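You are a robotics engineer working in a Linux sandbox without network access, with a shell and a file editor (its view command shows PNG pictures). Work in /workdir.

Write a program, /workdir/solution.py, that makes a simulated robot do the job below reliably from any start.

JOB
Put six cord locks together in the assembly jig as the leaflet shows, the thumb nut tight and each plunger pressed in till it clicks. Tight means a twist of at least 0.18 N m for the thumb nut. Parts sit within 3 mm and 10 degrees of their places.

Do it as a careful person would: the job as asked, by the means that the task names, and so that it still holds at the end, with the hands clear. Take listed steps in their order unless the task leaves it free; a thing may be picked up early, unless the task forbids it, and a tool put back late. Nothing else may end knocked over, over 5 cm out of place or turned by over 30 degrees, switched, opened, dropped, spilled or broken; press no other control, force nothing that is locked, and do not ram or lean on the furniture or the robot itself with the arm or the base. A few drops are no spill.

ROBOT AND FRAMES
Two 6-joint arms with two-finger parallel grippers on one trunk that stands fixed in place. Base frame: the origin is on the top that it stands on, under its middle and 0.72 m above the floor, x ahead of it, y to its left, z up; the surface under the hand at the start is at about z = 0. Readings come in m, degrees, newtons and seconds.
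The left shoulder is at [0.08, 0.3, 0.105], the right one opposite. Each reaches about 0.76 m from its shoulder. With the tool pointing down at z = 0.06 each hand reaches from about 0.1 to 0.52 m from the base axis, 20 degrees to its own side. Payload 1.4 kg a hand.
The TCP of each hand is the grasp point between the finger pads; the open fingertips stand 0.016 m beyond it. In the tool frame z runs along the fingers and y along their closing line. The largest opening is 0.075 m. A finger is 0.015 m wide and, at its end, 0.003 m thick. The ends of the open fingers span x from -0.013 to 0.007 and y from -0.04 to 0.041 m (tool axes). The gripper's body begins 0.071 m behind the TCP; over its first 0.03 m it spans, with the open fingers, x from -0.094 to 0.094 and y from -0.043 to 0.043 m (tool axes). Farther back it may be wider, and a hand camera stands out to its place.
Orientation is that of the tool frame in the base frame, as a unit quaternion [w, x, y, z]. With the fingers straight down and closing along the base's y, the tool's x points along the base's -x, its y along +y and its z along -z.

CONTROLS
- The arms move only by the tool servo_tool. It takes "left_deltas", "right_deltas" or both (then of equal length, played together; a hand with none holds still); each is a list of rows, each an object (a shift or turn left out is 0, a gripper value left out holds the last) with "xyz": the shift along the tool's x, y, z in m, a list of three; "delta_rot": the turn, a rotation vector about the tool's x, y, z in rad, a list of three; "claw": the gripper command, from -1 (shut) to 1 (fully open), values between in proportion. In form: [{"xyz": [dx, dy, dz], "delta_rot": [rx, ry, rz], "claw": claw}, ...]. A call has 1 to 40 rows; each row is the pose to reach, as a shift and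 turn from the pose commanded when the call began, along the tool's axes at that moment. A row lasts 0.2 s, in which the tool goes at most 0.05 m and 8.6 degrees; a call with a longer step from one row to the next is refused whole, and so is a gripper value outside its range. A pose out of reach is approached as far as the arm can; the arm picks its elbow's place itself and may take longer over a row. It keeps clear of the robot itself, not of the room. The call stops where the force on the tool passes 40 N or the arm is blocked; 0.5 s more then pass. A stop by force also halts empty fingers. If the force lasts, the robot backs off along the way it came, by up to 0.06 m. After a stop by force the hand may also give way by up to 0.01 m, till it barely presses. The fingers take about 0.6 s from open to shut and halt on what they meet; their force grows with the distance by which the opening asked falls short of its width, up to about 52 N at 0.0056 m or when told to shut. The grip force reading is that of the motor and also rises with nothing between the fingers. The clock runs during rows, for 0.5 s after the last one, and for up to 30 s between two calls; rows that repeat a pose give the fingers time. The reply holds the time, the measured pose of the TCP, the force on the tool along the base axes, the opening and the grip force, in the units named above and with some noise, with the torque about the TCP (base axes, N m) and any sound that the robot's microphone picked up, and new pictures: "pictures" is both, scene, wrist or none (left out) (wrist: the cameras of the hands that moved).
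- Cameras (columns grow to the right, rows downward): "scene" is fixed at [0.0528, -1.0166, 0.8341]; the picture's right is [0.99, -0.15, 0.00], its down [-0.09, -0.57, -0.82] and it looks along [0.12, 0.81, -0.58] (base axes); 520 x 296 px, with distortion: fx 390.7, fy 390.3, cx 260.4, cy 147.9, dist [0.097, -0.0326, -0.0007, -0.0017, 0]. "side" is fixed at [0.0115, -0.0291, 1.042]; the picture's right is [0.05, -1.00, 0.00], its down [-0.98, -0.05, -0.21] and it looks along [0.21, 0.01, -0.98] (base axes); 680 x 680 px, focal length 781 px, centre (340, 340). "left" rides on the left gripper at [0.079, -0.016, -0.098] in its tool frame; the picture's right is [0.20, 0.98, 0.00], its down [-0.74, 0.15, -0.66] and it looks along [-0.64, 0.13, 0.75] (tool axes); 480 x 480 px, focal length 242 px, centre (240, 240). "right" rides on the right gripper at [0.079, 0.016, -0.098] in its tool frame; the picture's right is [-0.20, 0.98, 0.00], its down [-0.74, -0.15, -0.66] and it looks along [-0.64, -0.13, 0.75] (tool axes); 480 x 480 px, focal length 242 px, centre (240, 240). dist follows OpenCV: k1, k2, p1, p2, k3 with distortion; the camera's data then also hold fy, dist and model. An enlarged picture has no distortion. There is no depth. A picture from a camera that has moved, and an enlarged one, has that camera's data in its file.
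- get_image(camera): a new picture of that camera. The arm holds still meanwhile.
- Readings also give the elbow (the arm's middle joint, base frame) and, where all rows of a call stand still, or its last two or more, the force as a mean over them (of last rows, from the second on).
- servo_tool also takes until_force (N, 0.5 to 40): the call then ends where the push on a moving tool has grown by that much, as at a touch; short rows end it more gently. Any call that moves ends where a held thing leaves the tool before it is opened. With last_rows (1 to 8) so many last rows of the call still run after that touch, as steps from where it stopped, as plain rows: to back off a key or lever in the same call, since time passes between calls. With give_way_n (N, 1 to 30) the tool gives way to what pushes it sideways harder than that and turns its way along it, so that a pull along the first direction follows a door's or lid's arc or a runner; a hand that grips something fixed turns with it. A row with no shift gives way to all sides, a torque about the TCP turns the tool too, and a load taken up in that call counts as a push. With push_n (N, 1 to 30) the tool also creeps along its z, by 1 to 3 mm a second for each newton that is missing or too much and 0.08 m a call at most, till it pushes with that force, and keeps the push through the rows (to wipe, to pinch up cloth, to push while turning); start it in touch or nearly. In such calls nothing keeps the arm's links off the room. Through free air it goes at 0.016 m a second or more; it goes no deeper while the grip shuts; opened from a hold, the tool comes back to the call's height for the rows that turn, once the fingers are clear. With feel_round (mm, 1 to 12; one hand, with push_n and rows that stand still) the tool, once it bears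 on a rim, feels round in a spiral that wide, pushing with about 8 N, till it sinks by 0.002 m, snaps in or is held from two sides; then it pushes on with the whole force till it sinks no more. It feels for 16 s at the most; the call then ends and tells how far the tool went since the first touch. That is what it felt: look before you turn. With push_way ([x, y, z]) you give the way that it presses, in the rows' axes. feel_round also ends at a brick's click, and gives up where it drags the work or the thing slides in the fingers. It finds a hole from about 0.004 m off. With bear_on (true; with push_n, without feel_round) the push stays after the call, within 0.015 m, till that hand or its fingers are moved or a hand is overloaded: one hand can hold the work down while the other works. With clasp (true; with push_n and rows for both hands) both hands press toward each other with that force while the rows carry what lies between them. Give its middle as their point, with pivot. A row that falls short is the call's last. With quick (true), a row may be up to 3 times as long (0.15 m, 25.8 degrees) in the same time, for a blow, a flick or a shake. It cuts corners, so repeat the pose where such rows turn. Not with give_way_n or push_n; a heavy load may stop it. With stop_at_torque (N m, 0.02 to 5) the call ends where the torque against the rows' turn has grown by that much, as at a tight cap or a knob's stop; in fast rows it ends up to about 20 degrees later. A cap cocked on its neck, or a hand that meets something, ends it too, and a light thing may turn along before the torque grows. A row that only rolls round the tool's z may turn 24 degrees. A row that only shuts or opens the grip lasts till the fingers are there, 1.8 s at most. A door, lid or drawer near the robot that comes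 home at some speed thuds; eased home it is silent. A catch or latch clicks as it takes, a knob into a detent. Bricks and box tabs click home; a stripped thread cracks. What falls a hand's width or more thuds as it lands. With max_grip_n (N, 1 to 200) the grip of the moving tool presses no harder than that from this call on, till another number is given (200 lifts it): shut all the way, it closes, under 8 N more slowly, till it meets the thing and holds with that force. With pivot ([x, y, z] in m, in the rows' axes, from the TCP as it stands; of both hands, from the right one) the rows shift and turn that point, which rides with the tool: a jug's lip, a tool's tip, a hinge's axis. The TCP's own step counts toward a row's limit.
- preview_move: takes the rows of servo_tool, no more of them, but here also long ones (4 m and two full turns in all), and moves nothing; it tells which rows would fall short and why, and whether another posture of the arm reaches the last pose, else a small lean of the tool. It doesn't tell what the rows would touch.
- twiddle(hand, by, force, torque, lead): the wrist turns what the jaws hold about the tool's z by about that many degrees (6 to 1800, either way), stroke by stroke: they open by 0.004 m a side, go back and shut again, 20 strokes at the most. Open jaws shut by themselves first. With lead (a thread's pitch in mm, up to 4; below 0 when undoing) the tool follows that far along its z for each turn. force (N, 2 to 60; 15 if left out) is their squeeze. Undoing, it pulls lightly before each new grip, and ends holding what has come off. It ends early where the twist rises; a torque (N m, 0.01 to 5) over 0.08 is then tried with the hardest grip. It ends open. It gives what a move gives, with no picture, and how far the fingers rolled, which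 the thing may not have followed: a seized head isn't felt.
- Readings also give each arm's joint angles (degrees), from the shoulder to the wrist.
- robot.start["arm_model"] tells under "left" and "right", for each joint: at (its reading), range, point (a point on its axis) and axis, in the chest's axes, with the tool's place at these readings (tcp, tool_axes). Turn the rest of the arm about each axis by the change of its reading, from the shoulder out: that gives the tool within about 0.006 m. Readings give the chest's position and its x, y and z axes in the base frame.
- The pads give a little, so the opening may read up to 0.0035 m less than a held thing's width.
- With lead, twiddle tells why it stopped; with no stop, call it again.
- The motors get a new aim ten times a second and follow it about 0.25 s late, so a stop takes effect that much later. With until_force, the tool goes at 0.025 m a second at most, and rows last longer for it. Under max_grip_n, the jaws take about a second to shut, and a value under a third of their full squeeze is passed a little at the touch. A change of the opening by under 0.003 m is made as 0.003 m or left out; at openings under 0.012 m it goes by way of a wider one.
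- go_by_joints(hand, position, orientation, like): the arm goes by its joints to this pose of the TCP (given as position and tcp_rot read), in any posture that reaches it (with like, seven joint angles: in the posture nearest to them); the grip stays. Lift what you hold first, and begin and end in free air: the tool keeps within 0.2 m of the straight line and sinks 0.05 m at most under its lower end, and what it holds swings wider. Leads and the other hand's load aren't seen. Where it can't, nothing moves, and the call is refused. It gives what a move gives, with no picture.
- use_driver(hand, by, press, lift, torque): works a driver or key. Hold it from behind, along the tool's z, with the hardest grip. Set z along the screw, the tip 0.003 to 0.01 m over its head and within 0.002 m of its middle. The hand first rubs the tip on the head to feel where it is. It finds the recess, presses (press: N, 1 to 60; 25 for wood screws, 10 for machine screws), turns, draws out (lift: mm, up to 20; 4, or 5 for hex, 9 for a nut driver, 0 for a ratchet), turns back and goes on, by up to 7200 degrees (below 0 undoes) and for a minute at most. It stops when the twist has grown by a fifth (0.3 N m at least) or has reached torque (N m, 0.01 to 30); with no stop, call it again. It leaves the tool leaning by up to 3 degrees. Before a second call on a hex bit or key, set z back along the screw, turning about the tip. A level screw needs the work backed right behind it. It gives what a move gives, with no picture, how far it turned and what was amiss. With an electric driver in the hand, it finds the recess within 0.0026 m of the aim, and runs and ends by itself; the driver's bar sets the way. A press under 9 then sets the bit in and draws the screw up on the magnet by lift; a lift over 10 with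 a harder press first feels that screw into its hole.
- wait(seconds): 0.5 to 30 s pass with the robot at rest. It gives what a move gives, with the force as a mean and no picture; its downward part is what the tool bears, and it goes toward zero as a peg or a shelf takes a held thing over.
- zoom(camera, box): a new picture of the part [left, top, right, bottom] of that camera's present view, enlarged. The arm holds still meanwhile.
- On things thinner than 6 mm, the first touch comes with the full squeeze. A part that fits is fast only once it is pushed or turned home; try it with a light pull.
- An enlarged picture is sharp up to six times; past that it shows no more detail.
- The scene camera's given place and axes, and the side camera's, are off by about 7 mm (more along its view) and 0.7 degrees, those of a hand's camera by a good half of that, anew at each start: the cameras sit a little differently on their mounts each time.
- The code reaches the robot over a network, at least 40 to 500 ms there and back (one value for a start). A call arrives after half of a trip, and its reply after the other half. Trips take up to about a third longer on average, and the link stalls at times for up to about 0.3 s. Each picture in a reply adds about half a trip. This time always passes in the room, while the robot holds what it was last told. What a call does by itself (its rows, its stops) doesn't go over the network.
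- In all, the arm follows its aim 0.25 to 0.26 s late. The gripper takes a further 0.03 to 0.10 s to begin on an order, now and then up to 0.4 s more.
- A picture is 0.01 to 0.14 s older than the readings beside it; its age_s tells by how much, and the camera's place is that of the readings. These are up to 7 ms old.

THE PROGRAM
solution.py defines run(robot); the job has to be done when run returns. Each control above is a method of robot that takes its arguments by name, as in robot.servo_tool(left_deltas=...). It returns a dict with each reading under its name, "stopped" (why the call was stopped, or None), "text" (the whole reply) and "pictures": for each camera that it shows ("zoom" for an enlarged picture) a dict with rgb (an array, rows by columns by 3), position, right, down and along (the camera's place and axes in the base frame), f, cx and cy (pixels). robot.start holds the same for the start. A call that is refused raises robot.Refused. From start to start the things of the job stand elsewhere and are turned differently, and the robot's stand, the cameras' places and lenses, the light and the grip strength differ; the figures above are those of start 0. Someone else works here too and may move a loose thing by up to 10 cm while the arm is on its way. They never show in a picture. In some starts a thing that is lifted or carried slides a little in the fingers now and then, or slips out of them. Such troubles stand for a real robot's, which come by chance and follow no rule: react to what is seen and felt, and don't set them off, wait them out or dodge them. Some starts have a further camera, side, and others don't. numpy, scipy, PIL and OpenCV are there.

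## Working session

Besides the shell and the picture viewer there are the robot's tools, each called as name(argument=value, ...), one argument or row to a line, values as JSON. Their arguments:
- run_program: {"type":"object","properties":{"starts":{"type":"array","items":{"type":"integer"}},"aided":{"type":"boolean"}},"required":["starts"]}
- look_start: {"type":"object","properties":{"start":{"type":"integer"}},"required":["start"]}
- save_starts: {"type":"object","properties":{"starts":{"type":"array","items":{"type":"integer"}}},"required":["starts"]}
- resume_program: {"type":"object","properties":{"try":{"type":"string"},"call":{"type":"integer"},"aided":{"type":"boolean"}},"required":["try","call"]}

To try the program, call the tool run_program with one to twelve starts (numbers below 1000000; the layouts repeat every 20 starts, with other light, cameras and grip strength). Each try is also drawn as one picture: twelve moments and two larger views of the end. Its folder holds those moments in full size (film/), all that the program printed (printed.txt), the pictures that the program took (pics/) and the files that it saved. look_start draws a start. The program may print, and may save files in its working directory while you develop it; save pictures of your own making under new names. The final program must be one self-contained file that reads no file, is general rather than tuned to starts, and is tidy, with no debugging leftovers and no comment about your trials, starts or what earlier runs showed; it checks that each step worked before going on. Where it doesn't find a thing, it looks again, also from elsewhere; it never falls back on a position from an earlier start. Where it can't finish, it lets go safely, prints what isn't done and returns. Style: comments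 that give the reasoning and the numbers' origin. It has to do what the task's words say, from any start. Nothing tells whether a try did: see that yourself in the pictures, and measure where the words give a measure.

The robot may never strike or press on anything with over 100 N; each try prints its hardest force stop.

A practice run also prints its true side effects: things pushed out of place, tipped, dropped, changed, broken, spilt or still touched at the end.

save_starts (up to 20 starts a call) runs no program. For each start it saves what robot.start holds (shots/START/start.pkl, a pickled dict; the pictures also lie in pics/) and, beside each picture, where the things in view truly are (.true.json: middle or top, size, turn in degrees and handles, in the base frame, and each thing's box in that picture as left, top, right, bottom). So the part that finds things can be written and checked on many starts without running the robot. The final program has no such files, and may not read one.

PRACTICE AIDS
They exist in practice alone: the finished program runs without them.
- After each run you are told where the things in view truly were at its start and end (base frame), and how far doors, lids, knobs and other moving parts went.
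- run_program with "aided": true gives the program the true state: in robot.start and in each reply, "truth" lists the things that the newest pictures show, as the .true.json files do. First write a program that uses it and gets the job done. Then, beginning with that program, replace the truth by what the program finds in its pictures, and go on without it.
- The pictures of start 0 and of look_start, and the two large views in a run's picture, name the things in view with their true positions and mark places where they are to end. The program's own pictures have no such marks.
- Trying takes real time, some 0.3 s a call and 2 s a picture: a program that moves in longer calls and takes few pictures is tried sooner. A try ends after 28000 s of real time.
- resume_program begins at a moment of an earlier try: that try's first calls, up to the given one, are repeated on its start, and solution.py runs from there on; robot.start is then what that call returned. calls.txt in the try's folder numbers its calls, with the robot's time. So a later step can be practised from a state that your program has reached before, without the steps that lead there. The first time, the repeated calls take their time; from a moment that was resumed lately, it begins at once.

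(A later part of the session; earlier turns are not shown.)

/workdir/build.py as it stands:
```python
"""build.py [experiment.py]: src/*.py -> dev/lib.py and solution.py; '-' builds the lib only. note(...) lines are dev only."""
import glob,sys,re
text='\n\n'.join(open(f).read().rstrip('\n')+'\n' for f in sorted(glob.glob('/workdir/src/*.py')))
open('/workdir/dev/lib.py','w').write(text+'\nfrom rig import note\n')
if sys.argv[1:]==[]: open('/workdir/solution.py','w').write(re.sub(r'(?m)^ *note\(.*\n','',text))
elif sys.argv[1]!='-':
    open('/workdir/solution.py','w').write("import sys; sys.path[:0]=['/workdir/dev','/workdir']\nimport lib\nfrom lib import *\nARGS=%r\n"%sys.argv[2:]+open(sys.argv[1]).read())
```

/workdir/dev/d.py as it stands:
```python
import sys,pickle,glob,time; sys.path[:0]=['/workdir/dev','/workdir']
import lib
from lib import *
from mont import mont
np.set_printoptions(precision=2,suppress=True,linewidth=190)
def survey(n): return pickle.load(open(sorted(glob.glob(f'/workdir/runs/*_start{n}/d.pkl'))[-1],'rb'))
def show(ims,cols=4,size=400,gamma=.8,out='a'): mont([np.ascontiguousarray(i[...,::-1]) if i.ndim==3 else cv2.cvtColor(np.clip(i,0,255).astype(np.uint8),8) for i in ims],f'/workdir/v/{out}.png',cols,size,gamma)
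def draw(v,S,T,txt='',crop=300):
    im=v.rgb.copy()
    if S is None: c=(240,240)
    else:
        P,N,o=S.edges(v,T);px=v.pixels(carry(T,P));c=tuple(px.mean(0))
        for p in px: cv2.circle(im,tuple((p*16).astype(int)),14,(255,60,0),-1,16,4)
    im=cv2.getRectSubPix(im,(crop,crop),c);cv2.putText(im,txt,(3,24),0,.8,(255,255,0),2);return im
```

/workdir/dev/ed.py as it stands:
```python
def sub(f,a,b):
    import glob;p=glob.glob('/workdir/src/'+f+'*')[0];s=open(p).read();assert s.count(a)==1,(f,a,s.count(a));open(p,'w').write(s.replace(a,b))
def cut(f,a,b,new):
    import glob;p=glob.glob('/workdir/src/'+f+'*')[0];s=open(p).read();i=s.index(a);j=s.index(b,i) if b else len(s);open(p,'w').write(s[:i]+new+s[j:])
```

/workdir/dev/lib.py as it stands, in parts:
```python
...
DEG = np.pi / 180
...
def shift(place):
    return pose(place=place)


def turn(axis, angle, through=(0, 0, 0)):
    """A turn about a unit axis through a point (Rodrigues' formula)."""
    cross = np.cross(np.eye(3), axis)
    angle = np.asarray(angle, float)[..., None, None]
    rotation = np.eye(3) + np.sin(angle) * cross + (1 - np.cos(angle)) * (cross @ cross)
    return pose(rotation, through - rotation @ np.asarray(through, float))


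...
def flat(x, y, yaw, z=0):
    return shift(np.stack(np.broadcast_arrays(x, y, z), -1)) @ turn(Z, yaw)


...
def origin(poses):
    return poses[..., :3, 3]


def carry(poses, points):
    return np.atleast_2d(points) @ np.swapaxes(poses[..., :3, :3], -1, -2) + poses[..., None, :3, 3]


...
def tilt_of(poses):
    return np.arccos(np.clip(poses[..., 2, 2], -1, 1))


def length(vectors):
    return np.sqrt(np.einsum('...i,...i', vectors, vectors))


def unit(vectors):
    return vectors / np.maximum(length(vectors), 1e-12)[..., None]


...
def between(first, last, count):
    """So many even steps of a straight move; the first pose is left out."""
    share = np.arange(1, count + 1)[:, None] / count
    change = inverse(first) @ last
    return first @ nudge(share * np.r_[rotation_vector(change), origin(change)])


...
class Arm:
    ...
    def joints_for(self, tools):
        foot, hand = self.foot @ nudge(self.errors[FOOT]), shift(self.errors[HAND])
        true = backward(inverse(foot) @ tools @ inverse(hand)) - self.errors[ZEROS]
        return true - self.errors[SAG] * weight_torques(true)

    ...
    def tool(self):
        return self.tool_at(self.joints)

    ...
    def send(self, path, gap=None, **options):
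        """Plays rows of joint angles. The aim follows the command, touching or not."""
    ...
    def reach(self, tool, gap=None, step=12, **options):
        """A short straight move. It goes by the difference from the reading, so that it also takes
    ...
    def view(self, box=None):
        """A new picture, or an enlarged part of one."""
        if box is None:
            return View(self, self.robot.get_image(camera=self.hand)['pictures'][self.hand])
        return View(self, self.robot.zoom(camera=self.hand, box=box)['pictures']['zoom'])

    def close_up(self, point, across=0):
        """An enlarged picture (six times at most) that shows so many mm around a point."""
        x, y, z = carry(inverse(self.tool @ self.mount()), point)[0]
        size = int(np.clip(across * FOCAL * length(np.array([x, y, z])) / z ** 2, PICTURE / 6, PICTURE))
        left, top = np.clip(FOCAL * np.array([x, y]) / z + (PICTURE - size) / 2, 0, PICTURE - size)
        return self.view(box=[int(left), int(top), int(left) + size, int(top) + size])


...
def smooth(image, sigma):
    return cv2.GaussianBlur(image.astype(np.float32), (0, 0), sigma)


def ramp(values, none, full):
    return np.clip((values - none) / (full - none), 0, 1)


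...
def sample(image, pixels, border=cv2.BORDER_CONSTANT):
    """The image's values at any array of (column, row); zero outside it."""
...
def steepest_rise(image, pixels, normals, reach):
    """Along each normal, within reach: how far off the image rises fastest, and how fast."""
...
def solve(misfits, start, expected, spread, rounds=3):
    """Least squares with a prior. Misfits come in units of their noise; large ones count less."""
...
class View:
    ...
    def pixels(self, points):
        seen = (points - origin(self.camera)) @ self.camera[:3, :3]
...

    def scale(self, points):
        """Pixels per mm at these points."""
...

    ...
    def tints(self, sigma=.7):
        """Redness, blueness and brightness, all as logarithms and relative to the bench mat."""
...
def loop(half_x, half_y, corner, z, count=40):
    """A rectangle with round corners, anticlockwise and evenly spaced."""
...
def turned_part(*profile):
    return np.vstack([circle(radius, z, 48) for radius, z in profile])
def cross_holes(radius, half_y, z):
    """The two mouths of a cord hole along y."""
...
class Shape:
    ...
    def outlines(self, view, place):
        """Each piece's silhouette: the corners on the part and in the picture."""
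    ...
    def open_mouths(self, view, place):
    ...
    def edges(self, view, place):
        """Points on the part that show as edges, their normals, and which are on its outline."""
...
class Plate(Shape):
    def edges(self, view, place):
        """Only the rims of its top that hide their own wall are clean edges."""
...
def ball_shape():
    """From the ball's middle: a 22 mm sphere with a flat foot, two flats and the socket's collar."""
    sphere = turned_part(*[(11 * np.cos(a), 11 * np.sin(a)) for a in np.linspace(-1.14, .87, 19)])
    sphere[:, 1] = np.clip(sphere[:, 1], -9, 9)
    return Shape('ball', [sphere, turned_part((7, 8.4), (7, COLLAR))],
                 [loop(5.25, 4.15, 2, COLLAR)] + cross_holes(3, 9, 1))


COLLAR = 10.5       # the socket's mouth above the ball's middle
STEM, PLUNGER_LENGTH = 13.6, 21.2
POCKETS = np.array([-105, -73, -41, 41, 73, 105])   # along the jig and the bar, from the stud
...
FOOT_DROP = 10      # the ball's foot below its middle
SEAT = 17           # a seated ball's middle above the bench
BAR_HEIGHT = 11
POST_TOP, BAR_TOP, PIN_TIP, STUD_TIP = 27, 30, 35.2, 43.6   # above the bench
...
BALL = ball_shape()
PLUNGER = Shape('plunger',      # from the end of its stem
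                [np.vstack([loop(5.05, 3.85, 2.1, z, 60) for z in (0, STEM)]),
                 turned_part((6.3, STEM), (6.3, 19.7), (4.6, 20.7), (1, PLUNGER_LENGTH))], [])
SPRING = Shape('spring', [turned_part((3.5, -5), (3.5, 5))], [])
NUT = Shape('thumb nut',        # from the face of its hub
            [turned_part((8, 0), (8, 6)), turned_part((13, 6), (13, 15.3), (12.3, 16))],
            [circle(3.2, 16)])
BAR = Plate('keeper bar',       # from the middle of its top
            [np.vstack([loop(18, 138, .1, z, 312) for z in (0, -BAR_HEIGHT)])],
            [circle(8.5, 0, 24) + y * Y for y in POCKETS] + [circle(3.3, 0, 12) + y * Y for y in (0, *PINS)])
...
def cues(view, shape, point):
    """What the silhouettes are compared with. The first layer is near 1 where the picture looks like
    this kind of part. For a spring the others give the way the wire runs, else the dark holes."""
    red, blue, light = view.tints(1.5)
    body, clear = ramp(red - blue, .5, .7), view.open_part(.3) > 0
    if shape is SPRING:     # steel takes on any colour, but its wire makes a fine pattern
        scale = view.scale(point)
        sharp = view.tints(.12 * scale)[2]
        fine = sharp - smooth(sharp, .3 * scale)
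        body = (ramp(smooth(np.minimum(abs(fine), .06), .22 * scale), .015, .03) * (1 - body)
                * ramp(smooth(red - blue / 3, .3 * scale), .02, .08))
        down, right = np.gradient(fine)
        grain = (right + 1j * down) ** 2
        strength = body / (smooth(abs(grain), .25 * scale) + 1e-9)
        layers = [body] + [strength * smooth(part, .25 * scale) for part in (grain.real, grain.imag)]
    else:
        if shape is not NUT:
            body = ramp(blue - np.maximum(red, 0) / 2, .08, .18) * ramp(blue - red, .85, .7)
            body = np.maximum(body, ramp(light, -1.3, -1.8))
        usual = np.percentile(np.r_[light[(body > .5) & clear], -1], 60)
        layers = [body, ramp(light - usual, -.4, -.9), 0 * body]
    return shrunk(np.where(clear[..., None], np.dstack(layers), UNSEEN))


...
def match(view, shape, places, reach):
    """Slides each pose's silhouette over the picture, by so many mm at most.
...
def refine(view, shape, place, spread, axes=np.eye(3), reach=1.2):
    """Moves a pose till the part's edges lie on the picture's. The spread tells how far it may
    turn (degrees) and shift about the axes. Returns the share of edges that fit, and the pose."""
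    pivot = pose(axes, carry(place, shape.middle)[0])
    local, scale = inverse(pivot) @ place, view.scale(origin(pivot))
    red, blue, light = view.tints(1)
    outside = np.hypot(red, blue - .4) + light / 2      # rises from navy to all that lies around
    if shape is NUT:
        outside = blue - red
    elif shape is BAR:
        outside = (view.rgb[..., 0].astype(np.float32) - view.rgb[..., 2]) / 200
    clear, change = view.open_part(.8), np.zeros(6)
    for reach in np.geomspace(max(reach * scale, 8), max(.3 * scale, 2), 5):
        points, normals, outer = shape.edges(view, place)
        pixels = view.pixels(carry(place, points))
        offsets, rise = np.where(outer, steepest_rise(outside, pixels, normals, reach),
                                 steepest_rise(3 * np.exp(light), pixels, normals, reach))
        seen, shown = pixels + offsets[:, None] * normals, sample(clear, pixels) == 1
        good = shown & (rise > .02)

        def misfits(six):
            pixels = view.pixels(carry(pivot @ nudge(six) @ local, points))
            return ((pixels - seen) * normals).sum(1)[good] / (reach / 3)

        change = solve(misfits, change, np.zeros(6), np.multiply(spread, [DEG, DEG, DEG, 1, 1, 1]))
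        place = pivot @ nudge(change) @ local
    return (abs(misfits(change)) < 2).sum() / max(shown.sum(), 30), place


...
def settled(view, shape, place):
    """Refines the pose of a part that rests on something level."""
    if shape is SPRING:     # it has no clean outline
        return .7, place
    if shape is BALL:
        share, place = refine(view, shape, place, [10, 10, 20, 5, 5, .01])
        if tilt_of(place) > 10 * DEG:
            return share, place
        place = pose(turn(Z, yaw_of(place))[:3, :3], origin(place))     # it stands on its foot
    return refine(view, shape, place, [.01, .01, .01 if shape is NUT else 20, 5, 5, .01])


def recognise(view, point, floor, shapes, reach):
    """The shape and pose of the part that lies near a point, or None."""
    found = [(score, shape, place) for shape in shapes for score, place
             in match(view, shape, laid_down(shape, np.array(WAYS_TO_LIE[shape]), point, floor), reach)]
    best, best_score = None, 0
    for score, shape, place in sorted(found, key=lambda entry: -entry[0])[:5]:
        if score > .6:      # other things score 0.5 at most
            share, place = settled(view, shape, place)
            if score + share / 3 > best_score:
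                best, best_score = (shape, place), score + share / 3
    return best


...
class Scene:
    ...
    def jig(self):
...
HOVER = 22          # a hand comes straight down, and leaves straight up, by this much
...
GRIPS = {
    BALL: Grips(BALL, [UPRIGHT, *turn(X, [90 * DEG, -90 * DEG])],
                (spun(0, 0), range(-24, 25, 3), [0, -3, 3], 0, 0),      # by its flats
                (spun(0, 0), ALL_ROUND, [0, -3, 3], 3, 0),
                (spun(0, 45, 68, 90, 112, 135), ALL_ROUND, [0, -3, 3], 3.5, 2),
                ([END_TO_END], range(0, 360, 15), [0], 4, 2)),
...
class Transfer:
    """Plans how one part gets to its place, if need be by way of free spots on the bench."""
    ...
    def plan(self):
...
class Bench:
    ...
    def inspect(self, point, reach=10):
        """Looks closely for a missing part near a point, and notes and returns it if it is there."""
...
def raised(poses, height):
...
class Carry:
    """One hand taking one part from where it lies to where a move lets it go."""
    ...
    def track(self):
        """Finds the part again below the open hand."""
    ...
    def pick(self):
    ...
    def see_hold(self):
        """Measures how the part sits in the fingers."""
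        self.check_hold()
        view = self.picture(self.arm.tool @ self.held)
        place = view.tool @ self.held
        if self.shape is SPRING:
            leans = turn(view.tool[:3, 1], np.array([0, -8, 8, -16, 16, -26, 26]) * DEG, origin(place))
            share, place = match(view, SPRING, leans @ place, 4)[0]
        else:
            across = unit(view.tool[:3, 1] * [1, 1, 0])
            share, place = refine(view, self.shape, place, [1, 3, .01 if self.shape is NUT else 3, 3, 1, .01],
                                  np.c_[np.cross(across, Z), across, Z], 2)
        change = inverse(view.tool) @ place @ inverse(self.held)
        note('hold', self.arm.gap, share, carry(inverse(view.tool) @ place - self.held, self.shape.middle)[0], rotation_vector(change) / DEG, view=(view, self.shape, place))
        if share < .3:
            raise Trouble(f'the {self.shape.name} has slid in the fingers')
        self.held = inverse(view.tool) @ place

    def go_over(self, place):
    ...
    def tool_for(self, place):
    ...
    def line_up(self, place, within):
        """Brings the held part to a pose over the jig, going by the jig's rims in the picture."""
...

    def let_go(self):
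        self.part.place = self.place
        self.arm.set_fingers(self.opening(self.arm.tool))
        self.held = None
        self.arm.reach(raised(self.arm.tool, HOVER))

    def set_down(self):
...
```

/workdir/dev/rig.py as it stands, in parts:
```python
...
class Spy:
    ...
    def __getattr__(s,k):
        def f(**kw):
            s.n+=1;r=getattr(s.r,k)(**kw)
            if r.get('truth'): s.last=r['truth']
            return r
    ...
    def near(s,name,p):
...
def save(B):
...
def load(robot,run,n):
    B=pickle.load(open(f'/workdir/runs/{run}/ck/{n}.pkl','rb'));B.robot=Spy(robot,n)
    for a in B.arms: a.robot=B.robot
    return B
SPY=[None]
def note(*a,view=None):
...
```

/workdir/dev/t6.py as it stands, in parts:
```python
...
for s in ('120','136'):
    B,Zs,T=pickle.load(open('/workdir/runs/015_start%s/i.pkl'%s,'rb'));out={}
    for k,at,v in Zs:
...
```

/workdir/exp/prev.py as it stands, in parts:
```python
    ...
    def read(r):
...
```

View /workdir/v/a.png

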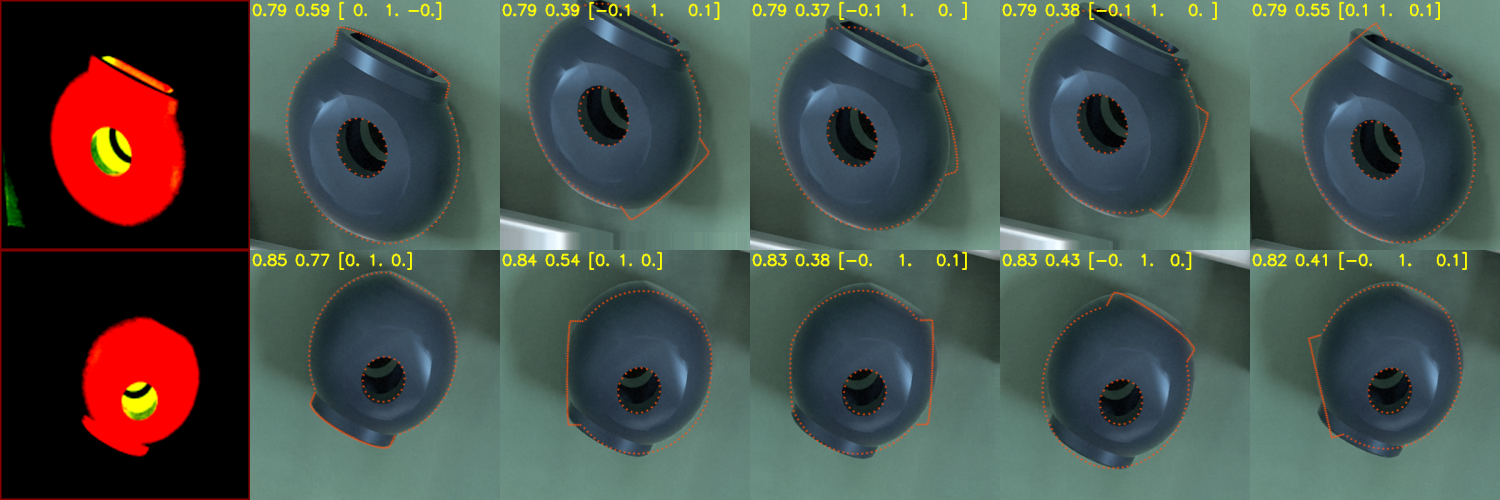

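```bash
cd /workdir && python3 - <<'E'
import sys;sys.path.insert(0,'dev')
from ed import *
sub('h_','[body, ramp(light - usual, -.4, -.9), 0 * body]','[body, np.maximum(ramp(light - usual, -.4, -.9), gaps), 0 * body]')
sub('h_','''        layers = [body, np.max''','''        gaps = cv2.morphologyEx(body, cv2.MORPH_CLOSE, np.ones((int(7 * view.scale(point)) | 1,) * 2)) - body
        layers = [body, np.max''')
cut('h_','''        if tilt_of(place) > 10 * DEG''','    return refine(view, shape, place, [.01','''        up = max((place[:3, 2], place[:3, 1], -place[:3, 1]), key=lambda axis: axis[2])
        if up[2] < np.cos(10 * DEG):
            return share, place
        # It stands on its foot or lies on a flat.
        place = turn(unit(np.cross(up, Z)), np.arccos(min(up[2], 1)), origin(place)) @ place
''')
cut('h_','''    best, best_score = None, 0''',None,'''    found.sort(key=lambda entry: -entry[0])
    best, best_score = None, 0
    for score, shape, place in found[:12]:
        if score > max(.6, found[0][0] - .05):      # other things score 0.5 at most
            share, place = settled(view, shape, place)
            if score + share / 2 > best_score:
                best, best_score = (shape, place), score + share / 2
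    return best
''')
s=open('dev/rig.py').read().replace('''    return B
''','''    import lib
    for p in B.scene.parts:
        p.shape={s.name:s for s in lib.GRIPS}[p.shape.name]
        if 'place' in p.__dict__: p.place=p.__dict__.pop('place')
    return B
''');open('dev/rig.py','w').write(s)
E
cat > exp/e2.py <<'E'
from rig import *
def run(robot):
    B=load(robot,'016_start120',255);S=B.scene;R=B.robot;free=list(POCKETS);t0=time.time()
    for p in [p for p in S.parts if p.shape is BALL and tilt_of(p.place)<.1]:
        y=min(free,key=lambda y:length(carry(S.jig,y*Y)[0]-p.middle));free.remove(y)
        m=Transfer(S,B.arms,p,[(S.jig@flat(0,y,a*DEG,SEAT+h),c) for a in (90,270) for h,c in ((1.5,0),(4,2))],np.random.default_rng(0)).plan()
        C=Carry(B,p,m);C.pick();C.go_over(raised(m.release,HOVER));C.see_hold();C.line_up(raised(m.release,10),.5)
        C.arm.reach(C.tool_for(m.release),step=4);note('in',origin(C.place)-origin(m.release),C.arm.reply[C.arm.hand+'_contact_force'])
        C.let_go();C.track();note('true',R.near('ball',p.middle),origin(m.release),time.time()-t0);p.fitted=True;save(B)
    print(open('log.txt').read())
E
python3 build.py exp/e2.py
```

```text
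(no output)
```

resume_program(
  try="016_start120",
  call=255,
  aided=true,
)

```text
start 120: the program ran to its end; ended at 517 s after 105 calls; force stops 0; side effects: none; picture: runs/017_start120/film.png
truly, at the start (base frame, m): keeper bar middle [0.39, 0.098, 0.006], turned -90.0 degrees; cord lock ball middle [0.442, 0.092, 0.01], turned -42.0 degrees; small spring middle [0.445, 0.021, 0.005], turned -56.0 degrees; cord lock ball middle [0.205, 0.182, 0.01], turned 73.0 degrees; small spring middle [0.33, 0.102, 0.01], turned -83.0 degrees; cord lock ball middle [0.233, 0.309, 0.01], turned 35.0 degrees; small spring middle [0.467, -0.262, 0.005], turned -94.0 degrees; cord lock ball middle [0.191, 0.134, 0.009], turned 77.0 degrees; small spring middle [0.154, 0.041, 0.005], turned -142.0 degrees; cord lock ball middle [0.337, -0.031, 0.01], turned -153.0 degrees; small spring middle [0.172, -0.201, 0.005], turned -19.0 degrees; cord lock ball middle [0.394, -0.177, 0.01], turned -115.0 degrees; small spring middle [0.255, -0.165, 0.005], turned 121.0 degrees; thumb nut middle [0.242, -0.21, 0.008], turned 103.0 degrees; loose plunger middle [0.148, 0.219, 0.006], turned -16.0 degrees; loose plunger middle [0.264, -0.024, 0.006], turned 167.0 degrees
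truly, at the end (base frame, m): keeper bar middle [0.39, 0.098, 0.006], turned -90.0 degrees; cord lock ball middle [0.452, 0.121, 0.01], turned -40.0 degrees; small spring middle [0.445, 0.021, 0.005], turned -56.0 degrees; cord lock ball middle [0.22, 0.078, 0.019], turned 91.0 degrees; small spring middle [0.33, 0.102, 0.01], turned -83.0 degrees; cord lock ball middle [0.22, 0.046, 0.019], turned -90.0 degrees; small spring middle [0.467, -0.262, 0.005], turned -94.0 degrees; cord lock ball middle [0.191, 0.134, 0.009], turned 77.0 degrees; small spring middle [0.154, 0.041, 0.005], turned -142.0 degrees; cord lock ball middle [0.22, -0.069, 0.019], turned -91.0 degrees; small spring middle [0.172, -0.201, 0.005], turned -19.0 degrees; cord lock ball middle [0.22, -0.133, 0.019], turned -92.0 degrees; small spring middle [0.255, -0.165, 0.005], turned 121.0 degrees; thumb nut middle [0.242, -0.21, 0.008], turned 103.0 degrees; loose plunger middle [0.148, 0.219, 0.006], turned -16.0 degrees; loose plunger middle [0.264, -0.024, 0.006], turned 167.0 degrees
258 track 0.87 0.50 [-0.15  1.5  -0.01]
260 track 0.88 0.60 [-0.09 -0.21 -0.01]
265 down [0.17 0.32 0.2 ]
268 hold 17.00 0.80 [0.88 0.13 0.  ] [-0.05 -6.12 -1.12]
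270 hold 17.00 0.77 [-0.02 -0.03  0.  ] [ 0.26 -0.29 -0.84]
271 line [ 0.88 -0.73 11.65] [ 0.28 -0.16  0.74]
273 line [-1.21  0.05  0.05] [-0.03 -0.06  0.42]
275 line [-0.48  0.39 -0.06] [-0.01  0.07  0.37]
277 line [-0.03  0.06 -0.19] [-0.03  0.06 -0.09]
278 in [0.2  0.03 1.62] [0.2, 1.4, 4.6]
281 track 0.80 0.57 [-0.11 -0.78 -0.  ]
281 true (array([ 220., -133.,   19.]), -92.0, 0) [ 216.74 -130.71   18.5 ] 17.62
283 track 0.86 0.64 [ 0.82 -0.79 -0.01]
285 track 0.86 0.62 [ 0.72 -0.55 -0.01]
287 down [0.09 0.13 0.07]
290 hold 17.30 0.74 [0.96 0.11 0.  ] [-0.25 -5.39 -0.27]
292 hold 17.30 0.80 [ 0.   -0.07  0.  ] [ 0.57 -0.49 -1.45]
293 line [ 0.82 -2.05 11.8 ] [ 0.48 -0.23  0.95]
295 line [0.71 0.2  0.91] [ 0.26 -0.21  0.59]
297 line [-0.38  0.41 -0.76] [ 0.01 -0.14  0.04]
299 line [-0.42  0.09 -0.49] [-0.05 -0.08  0.06]
300 in [ 0.21 -0.09  2.91] [0.2, 0.7, 2.3]
303 track 0.82 0.51 [-0.54 -1.8  -0.  ]
303 true (array([220., -69.,  19.]), -91.0, 0) [216.68 -66.71  18.5 ] 33.13
306 track 0.82 0.79 [-0.69 -1.39 -0.01]
308 track 0.83 0.82 [-0.29 -0.06 -0.01]
310 track 0.81 0.75 [ 0.46  0.06 -0.01]
312 track 0.81 0.80 [-0.02 -0.03 -0.01]
317 down [0.02 0.23 0.01]
320 hold 17.30 0.78 [-0.76  0.29 -0.01] [-0.1  -2.29 -0.17]
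322 hold 17.30 0.81 [-0.05  0.06 -0.  ] [-0.44 -0.85  0.51]
323 line [-0.13  0.72 13.52] [-0.99 -0.8  -0.64]
325 line [-0.86  0.04  0.81] [ 0.03  0.02 -0.17]
327 line [ 0.03 -0.11 -0.97] [ 0.03  0.05 -0.01]
328 in [ 0.16 -0.2   0.69] [-0.9, 3.0, 1.8]
331 track 0.80 0.72 [-0.89  0.11 -0.01]
331 true (array([220.,  78.,  19.]), 91.0, 2) [216.55  79.29  18.5 ] 53.27
333 track 0.89 0.68 [-0.12  0.34 -0.01]
335 track 0.88 0.67 [-0.07 -0.04 -0.01]
337 down [ 0.08 -0.36 -0.12]
340 hold 17.30 0.80 [-1.54  0.22 -0.  ] [-0.1  -3.54  0.27]
343 hold 17.30 0.82 [ 0.    0.06 -0.  ] [-0.48 -0.28  0.16]
344 line [-0.21  1.12 13.46] [-0.14 -0.81  0.09]
346 line [-1.65  1.43  0.08] [ 0.04 -0.01 -0.12]
348 line [ 1.26 -1.34 -0.26] [ 0.01 -0.04  0.13]
350 line [ 0.29  0.52 -0.78] [0.09 0.08 0.04]
352 line [ 0.12  0.72 -0.15] [ 0.12  0.12 -0.06]
354 line [ 0.81 -0.57  0.18] [ 0.02 -0.14 -0.06]
356 line [-0.32  0.19 -0.04] [0.05 0.04 0.05]
357 in [ 0.71 -0.62  1.23] [1.3, -0.8, 0.8]
360 track 0.78 0.71 [-1.83  0.36  0.  ]
360 true (array([220.,  46.,  19.]), -90.0, 0) [216.58  47.29  18.5 ] 76.35
```

```bash
cd /workdir/runs/017_start120/v && python3 /workdir/mont.py 4 380 .7 0260*.jpg 0268*.jpg 0270*.jpg 0281*.jpg 0303*.jpg 0340*.jpg 0343*.jpg 0360*.jpg; grep -v -e get_image -e zoom ../calls.txt | sed -n '1,2p;$p' | cut -c1-250
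```

```text
1 2.2 s servo_tool
2 4.4 s servo_tool
359 516.5 s servo_tool
```

View /workdir/v/a.png

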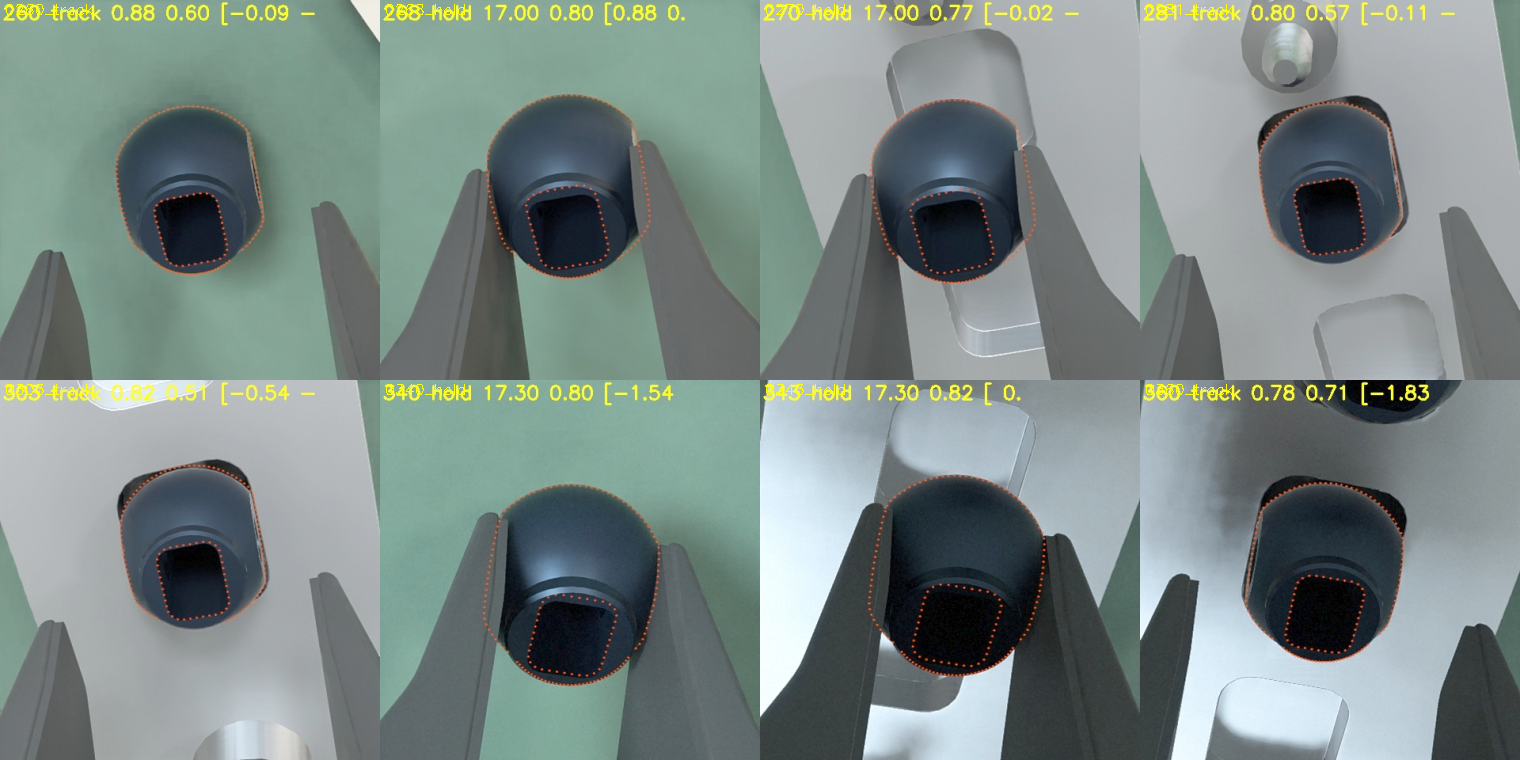

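```bash
cd /workdir/dev && cat >> d.py <<'E'
def noted(run,pat):
    out=[]
    for f in sorted(glob.glob(f'/workdir/runs/{run}*/v/{pat}*.pkl')):
        v,n,T=pickle.load(open(f,'rb'));out.append((v,{s.name:s for s in GRIPS}.get(n),T))
    return out
E
python3 - <<'E'
from d import *
ims=[]
for k in ('0268','0281','0340'):
    v,S,T=noted('017',k)[0];c=v.pixels(carry(T,10.5*Z))[0];im=cv2.getRectSubPix(v.rgb,(190,190),tuple(c));ims.append(np.clip(smooth(im,.7)*255./np.percentile(im,75),0,255).astype('u1'))
show(ims,3,400,.7)
E
```

```text
(no output)
```

View /workdir/v/a.png

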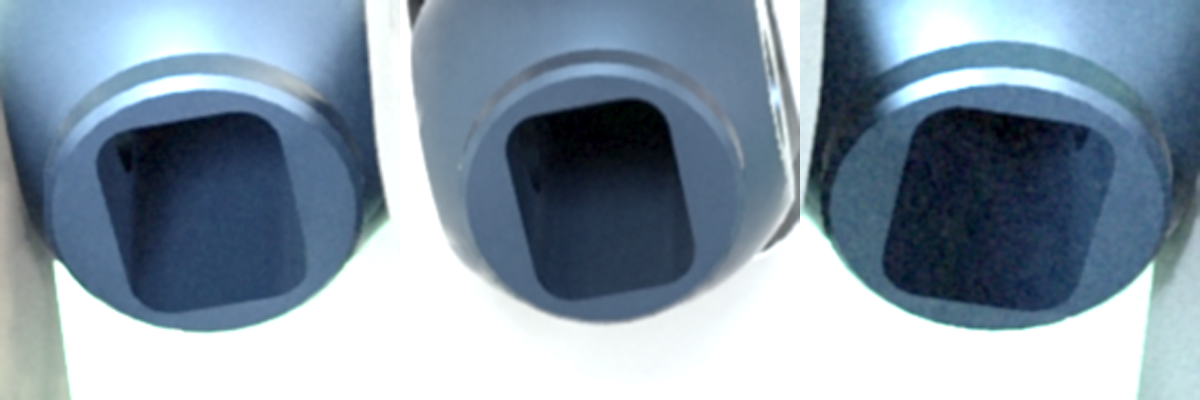

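```bash
cd /workdir/dev && python3 - <<'E'
import json,glob,collections
c=collections.defaultdict(set)
for f in glob.glob('/workdir/shots/0/**/*.true.json',recursive=True):
    d=json.load(open(f));d=d if isinstance(d,list) else d.get('things',d)
    for t in d: c[t['name']].add(tuple(t.get('size',())))
print({k:v for k,v in c.items() if any(w in k for w in('ball','plunger','spring','nut','bar'))})
E
cat > dims2.py <<'E'
from d import *
def ball(p):
    R,fl,cr,top,sx,sy,sc,hr,hz=p
    sph=turned_part(*[(R*np.cos(a),R*np.sin(a)) for a in np.linspace(-1.14,.87,19)]);sph[:,1]=np.clip(sph[:,1],-fl,fl)
    return Shape('ball',[sph,turned_part((cr,8.4),(cr,top-.5),(cr-.5,top))],[loop(sx,sy,sc,top)]+cross_holes(hr,fl,hz))
def plunger(p):
    sx,sy,sc,sl,z1,r1,r2,z2,L=p
    return Shape('plunger',[np.vstack([loop(sx,sy,sc,z,80) for z in (0,sl)]),turned_part((r1,sl),(r1,z1),(r2,z2),(1,L))],[])
D={BALL:[],PLUNGER:[]}
for s in ('120','136'):
    B,Zs,T=pickle.load(open('/workdir/runs/015_start%s/i.pkl'%s,'rb'))
    for k,at,v in Zs:
        f=recognise(v,at,0,[BALL,PLUNGER],8)
        if f: D[f[0]].append((v,f[1]))
for S0,make,p in ((BALL,ball,[11,9,7,10.5,5.25,4.15,2,3,1]),(PLUNGER,plunger,[5.05,3.85,2.1,13.6,19.7,6.3,4.6,20.7,21.2])):
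    V,Ts=zip(*D[S0]);p=np.array(p,float)
    for it in range(4):
        S=make(p);M=[]
        for v,T in zip(V,Ts):
            P,N,outer=S.edges(v,T);px=v.pixels(carry(T,P));r,b,l=v.tints(1);o,s=np.where(outer,steepest_rise(np.hypot(r,b-.4)+l/2,px,N,7-it),steepest_rise(3*np.exp(l),px,N,7-it));k=s>.02;M.append(((px+o[:,None]*N)[k],outer[k]))
        def res(S,i,x):
            v=V[i];T=shift([x[0],x[1],0])@turn(Z,x[2]/10,origin(Ts[i]))@Ts[i]
            polys=[o_[1] for o_ in S.outlines(v,T)];rims=[v.pixels(carry(T,m)).astype('f') for m in S.open_mouths(v,T)]
            return np.array([max(cv2.pointPolygonTest(q,tuple(s),True) for q in (polys if k else rims)) for s,k in zip(*M[i])]),T
        Sp=[make(p+e*.05) for e in np.eye(9)];n=9+3*len(V);H=np.eye(n);g=np.zeros(n);al=[]
        for i in range(len(V)):
            r=res(S,i,np.zeros(3))[0];J=np.array([res(s,i,np.zeros(3))[0]-r for s in Sp]+[res(S,i,e*.05)[0]-r for e in np.eye(3)]).T/.05;w=1/(1+r**2/2)*(abs(J).max(1)<40);ix=np.r_[0:9,9+3*i:12+3*i]
            H[np.ix_(ix,ix)]+=J.T*w@J;g[ix]+=J.T*w@r;al+=list(r)
        x=-np.linalg.solve(H,g);p=p+x[:9];Ts=[res(S,i,x[9+3*i:12+3*i])[1] for i in range(len(V))]
        print(len(V),p,np.median(np.abs(al)).round(2))
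E
python3 dims2.py
```

```text
{'keeper bar': {(0.276, 0.036, 0.011)}, 'cord lock ball': {(0.022, 0.018, 0.02)}, 'small spring': {(0.007, 0.007, 0.01)}, 'thumb nut': {(0.026, 0.026, 0.016)}, 'loose plunger': {(0.013, 0.013, 0.021)}}
24 [10.85  8.98  7.1  10.39  5.24  4.14  2.03  3.09  0.99] 1.37
24 [10.81  8.98  7.09 10.38  5.24  4.14  2.02  3.1   0.96] 0.58
24 [10.8   8.98  7.09 10.37  5.24  4.14  2.02  3.11  0.94] 0.55
24 [10.79  8.98  7.09 10.36  5.24  4.14  2.02  3.11  0.93] 0.54
23 [ 4.87  3.78  1.93 13.54 19.5   6.22  4.58 20.44 21.04] 1.16
23 [ 4.82  3.74  1.75 13.54 19.44  6.21  4.7  20.31 20.97] 0.56
23 [ 4.8   3.74  1.73 13.54 19.42  6.21  4.79 20.24 20.95] 0.48
23 [ 4.8   3.73  1.72 13.53 19.4   6.21  4.84 20.2  20.94] 0.44
```

```bash
cd /workdir && python3 - <<'E'
import sys;sys.path.insert(0,'dev')
from ed import *
sub('g_','SEAT = 17 ','SEAT = 19 ')
sub('g_','COLLAR = 10.5 ','COLLAR = 10.4 ')
sub('g_','turned_part((7, 8.4), (7, COLLAR))','turned_part((7.2, 8.3), (7.2, 9.9), (6.7, COLLAR))')
sub('g_','cross_holes(3, 9, 1)','cross_holes(3.1, 9, 1)')
sub('g_','loop(5.05, 3.85, 2.1, z, 60)','loop(4.97, 3.88, 1.9, z, 60)')
sub('g_','(6.3, STEM), (6.3, 19.7), (4.6, 20.7)','(6.35, STEM), (6.35, 19.6), (4.9, 20.5)')
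sub('g_','STEM, PLUNGER_LENGTH = 13.6','STEM, PLUNGER_LENGTH = 13.5')
cut('h_','        offsets, rise = np.where','        seen, shown','''        offsets, rise = steepest_rise(outside, pixels, normals, reach)
        offsets += .15 * scale * (shape is not BAR)     # a round part's rim mirrors what is behind it
        if not outer.all():     # nothing brighter than the face around a hole is to draw its rim
            face = np.median(sample(light, pixels + .8 * scale * normals)[~outer])
            inner = steepest_rise(np.exp(np.minimum(light - face, .1)), pixels, normals, reach)
            offsets, rise = np.where(outer, (offsets, rise), inner)
''')
sub('l_','''            across = unit(view.tool[:3, 1] * [1, 1, 0])
''','''            across = unit(view.tool[:3, 1] * [1, 1, 0])
            if self.shape is not BAR:
                place = match(view, self.shape, [place], 4)[0][1]
''')
sub('l_','across, Z], 2)','across, Z])')
sub('l_','''    def let_go''','''    def lower(self, place, press=0):
        """Goes down to a pose, and aims so much lower. Returns how far the part stays above it."""
        arm = self.arm
        path = between(arm.tool, raised(self.tool_for(place), -press), 4)
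        arm.send(arm.joints_for(path))
        note('lower', origin(self.place) - origin(place), arm.reply[arm.hand + '_contact_force'], arm.reply['stopped'])
        return self.place[2, 3] - place[2, 3]

    def feel_round(self, place, force, width):
        arm = self.arm
        arm.note(arm.robot.servo_tool(**{arm.hand + '_deltas': [{}] * 3}, push_n=force, feel_round=width,
                                      push_way=(-arm.tool[2, :3]).tolist()))
        arm.aim = arm.read
        note('feel', origin(self.place) - origin(place), arm.reply['text'][:400])
        return self.place[2, 3] - place[2, 3]

    def let_go''')
E
cat > exp/e2.py <<'E'
from rig import *
def run(robot):
    B=load(robot,'017_start120',360);S=B.scene;R=B.robot;free=[-73,41];t0=time.time();rng=np.random.default_rng(0)
    S.parts=[p for p in S.parts if p.fitted or p.shape is not BALL]
    try:
      for at in ([188,136,0],[449,122,0]):
        p=B.inspect(np.array(at));y=free.pop()
        for _ in range(3):
            m=Transfer(S,B.arms,p,[(S.jig@flat(0,y,a*DEG,SEAT+h),c) for a in (90,270) for h,c in ((.5,0),(3,2))],rng).plan();note('move',m.cost,m.last,p.place[2])
            C=Carry(B,p,m);C.pick()
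            if m.last: break
            C.set_down();S.parts.remove(p);p=B.inspect(p.middle)
        C.go_over(raised(m.release,HOVER));C.see_hold();C.line_up(raised(m.release,9),.5);C.lower(m.release)
        C.let_go();C.track();note('true',R.near('ball',p.middle),origin(m.release),time.time()-t0);p.fitted=True;save(B)
      p=S.parts[0];m=Transfer(S,B.arms,p,[(S.jig@flat(0,0,a*DEG,BAR_TOP),0) for a in (0,180)],rng).plan()
      C=Carry(B,p,m);C.pick();C.go_over(raised(m.release,30));C.see_hold();C.line_up(raised(m.release,19),.4)
      if C.lower(m.release,2)>2: C.feel_round(m.release,10,3)
      C.let_go();C.track();note('true',R.near('bar',p.middle));p.fitted=True;save(B)
      p=[p for p in S.parts if p.shape is NUT][0];m=Transfer(S,B.arms,p,[(S.jig@flat(0,0,a*DEG,STUD_TIP-2),0) for a in range(0,360,15)],rng).plan()
      C=Carry(B,p,m);C.pick();C.go_over(raised(m.release,15));C.see_hold();C.line_up(raised(m.release,5),.4);C.lower(m.release,2);a=C.arm
      for k in range(4):
        a.note(R.twiddle(hand=a.hand,by=1800,force=15,torque=.3,lead=1));note('tw',origin(C.place),a.joints/DEG,a.reply['text'] if k==0 else a.reply['text'][:300])
        note('nut',R.near('nut',p.middle),view=(a.close_up(origin(C.place),50),NUT,C.place))
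    finally: print(open('log.txt').read())
E
python3 build.py exp/e2.py
```

```text
(no output)
```

resume_program(
  try="017_start120",
  call=360,
  aided=true,
)

```text
start 120: the program crashed; ended at 532 s after 14 calls; force stops 0; side effects: none; picture: runs/018_start120/film.png
truly, at the start (base frame, m): keeper bar middle [0.39, 0.098, 0.006], turned -90.0 degrees; cord lock ball middle [0.442, 0.092, 0.01], turned -42.0 degrees; small spring middle [0.445, 0.021, 0.005], turned -56.0 degrees; cord lock ball middle [0.205, 0.182, 0.01], turned 73.0 degrees; small spring middle [0.33, 0.102, 0.01], turned -83.0 degrees; cord lock ball middle [0.233, 0.309, 0.01], turned 35.0 degrees; small spring middle [0.467, -0.262, 0.005], turned -94.0 degrees; cord lock ball middle [0.191, 0.134, 0.009], turned 77.0 degrees; small spring middle [0.154, 0.041, 0.005], turned -142.0 degrees; cord lock ball middle [0.337, -0.031, 0.01], turned -153.0 degrees; small spring middle [0.172, -0.201, 0.005], turned -19.0 degrees; cord lock ball middle [0.394, -0.177, 0.01], turned -115.0 degrees; small spring middle [0.255, -0.165, 0.005], turned 121.0 degrees; thumb nut middle [0.242, -0.21, 0.008], turned 103.0 degrees; loose plunger middle [0.148, 0.219, 0.006], turned -16.0 degrees; loose plunger middle [0.264, -0.024, 0.006], turned 167.0 degrees
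truly, at the end (base frame, m): keeper bar middle [0.39, 0.098, 0.006], turned -90.0 degrees; cord lock ball middle [0.452, 0.121, 0.01], turned -40.0 degrees; small spring middle [0.445, 0.021, 0.005], turned -56.0 degrees; cord lock ball middle [0.22, 0.078, 0.019], turned 91.0 degrees; small spring middle [0.33, 0.102, 0.01], turned -83.0 degrees; cord lock ball middle [0.22, 0.046, 0.019], turned -89.0 degrees; small spring middle [0.467, -0.262, 0.005], turned -94.0 degrees; cord lock ball middle [0.191, 0.134, 0.009], turned 77.0 degrees; small spring middle [0.154, 0.041, 0.005], turned -142.0 degrees; cord lock ball middle [0.22, -0.069, 0.019], turned -91.0 degrees; small spring middle [0.172, -0.201, 0.005], turned -19.0 degrees; cord lock ball middle [0.22, -0.133, 0.019], turned -92.0 degrees; small spring middle [0.255, -0.165, 0.005], turned 121.0 degrees; thumb nut middle [0.242, -0.21, 0.008], turned 103.0 degrees; loose plunger middle [0.148, 0.219, 0.006], turned -16.0 degrees; loose plunger middle [0.264, -0.024, 0.006], turned 167.0 degrees
362 move 18.78 False [ 0.    1.   -0.    8.99]
364 track 0.79 0.93 [-0.87 -0.57  0.  ]
366 track 0.84 0.90 [-0.75 -0.46  0.01]
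368 track 0.84 0.91 [-0.01  0.01  0.01]
370 track 0.84 0.89 [0.   0.01 0.01]
372 track 0.84 0.89 [ 0.31 -0.03  0.01]

Traceback (most recent call last):
  File "solution.py", line 14, in run
    C=Carry(B,p,m);C.pick()
                   ~~~~~~^^
  File "/workdir/dev/lib.py", line 1556, in pick
    arm.reach(raised(part.place @ grip, 2.5), step=8)
    ~~~~~~~~~^^^^^^^^^^^^^^^^^^^^^^^^^^^^^^^^^^^^^^^^
  File "/workdir/dev/lib.py", line 309, in reach
    self.follow(path, gap, **options)
    ~~~~~~~~~~~^^^^^^^^^^^^^^^^^^^^^^
  File "/workdir/dev/lib.py", line 299, in follow
    raise Trouble(f"the {self.hand} arm didn't arrive: {self.reply['stopped']}")
lib.Trouble: the left arm didn't arrive: None
```

```bash
cd /workdir && python3 - <<'E'
s=open('dev/rig.py').read().replace('''            if r.get('truth')''','''            open('replies.txt','a').write('%d %s %s || %s\\n'%(s.n,k,{a:(len(b),b[-1]) if 'deltas' in a else b for a,b in kw.items()},r.get('text','').replace('\\n',' | ')))
            if r.get('truth')''');open('dev/rig.py','w').write(s)
E
cat > exp/e3.py <<'E'
def run(robot):
    print(robot.start['text'][:900])
E
python3 build.py exp/e3.py; cd runs/018_start120; python3 /workdir/mont.py 3 400 .7 v/0364*.jpg v/0372*.jpg $(ls film/* | tail -1)
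```

```text
(no output)
```

resume_program(
  try="018_start120",
  call=374,
)

```text
start 120: the program ran to its end; ended at 532 s after 0 calls; force stops 0; side effects: none; picture: runs/019_start120/film.png
truly, at the start (base frame, m): keeper bar middle [0.39, 0.098, 0.006], turned -90.0 degrees; cord lock ball middle [0.442, 0.092, 0.01], turned -42.0 degrees; small spring middle [0.445, 0.021, 0.005], turned -56.0 degrees; cord lock ball middle [0.205, 0.182, 0.01], turned 73.0 degrees; small spring middle [0.33, 0.102, 0.01], turned -83.0 degrees; cord lock ball middle [0.233, 0.309, 0.01], turned 35.0 degrees; small spring middle [0.467, -0.262, 0.005], turned -94.0 degrees; cord lock ball middle [0.191, 0.134, 0.009], turned 77.0 degrees; small spring middle [0.154, 0.041, 0.005], turned -142.0 degrees; cord lock ball middle [0.337, -0.031, 0.01], turned -153.0 degrees; small spring middle [0.172, -0.201, 0.005], turned -19.0 degrees; cord lock ball middle [0.394, -0.177, 0.01], turned -115.0 degrees; small spring middle [0.255, -0.165, 0.005], turned 121.0 degrees; thumb nut middle [0.242, -0.21, 0.008], turned 103.0 degrees; loose plunger middle [0.148, 0.219, 0.006], turned -16.0 degrees; loose plunger middle [0.264, -0.024, 0.006], turned 167.0 degrees
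truly, at the end (base frame, m): keeper bar middle [0.39, 0.098, 0.006], turned -90.0 degrees; cord lock ball middle [0.452, 0.121, 0.01], turned -40.0 degrees; small spring middle [0.445, 0.021, 0.005], turned -56.0 degrees; cord lock ball middle [0.22, 0.078, 0.019], turned 91.0 degrees; small spring middle [0.33, 0.102, 0.01], turned -83.0 degrees; cord lock ball middle [0.22, 0.046, 0.019], turned -89.0 degrees; small spring middle [0.467, -0.262, 0.005], turned -94.0 degrees; cord lock ball middle [0.191, 0.134, 0.009], turned 77.0 degrees; small spring middle [0.154, 0.041, 0.005], turned -142.0 degrees; cord lock ball middle [0.22, -0.069, 0.019], turned -91.0 degrees; small spring middle [0.172, -0.201, 0.005], turned -19.0 degrees; cord lock ball middle [0.22, -0.133, 0.019], turned -92.0 degrees; small spring middle [0.255, -0.165, 0.005], turned 121.0 degrees; thumb nut middle [0.242, -0.21, 0.008], turned 103.0 degrees; loose plunger middle [0.148, 0.219, 0.006], turned -16.0 degrees; loose plunger middle [0.264, -0.024, 0.006], turned 167.0 degrees
clock: 531.6
left_position: [0.1866, 0.1355, 0.0463]
left_tcp_rot: [0.047, 0.958, -0.037, 0.28]
left_contact_force: [-0.4, -0.2, -1.9]
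left_wrist_torque: [-0.06, 0.0, 0.0]
left_finger_gap: 0.0284
left_gripper_force: 0.2
left_joint angles: [89.6, -25.6, 0.0, 154.7, 43.1, 122.2, -97.1]
left_elbow: [0.0589, 0.3941, 0.3429]
left hand out of reach, approached as far as the arm can: row 1 (row 1: the arm would meet the robot's body; short by 0.007 m and 2.0 degrees)
right_position: [0.2681, -0.3286, 0.1943]
right_tcp_rot: [0.173, 0.065, 0.983, -0.016]
right_contact_force: [1.4, 0.3, 0.5]
right_wrist_torque: [-0.01, 0.03, 0.0]
right_finger_gap: 0.0302
right_gripper_force: 0.0
right_joint angles: [-7.5, -19.8, 0.0, 104.6, 75.2, 90.5, 0.1]
right_elbow: [-0.0089, -0.2909, 0.353]
left joints allow a turn about the tool's z of: [0.0, -240.0]
chest position: [0.0001, -0.0, 0.105]
chest axes: [[1.0, 0
```

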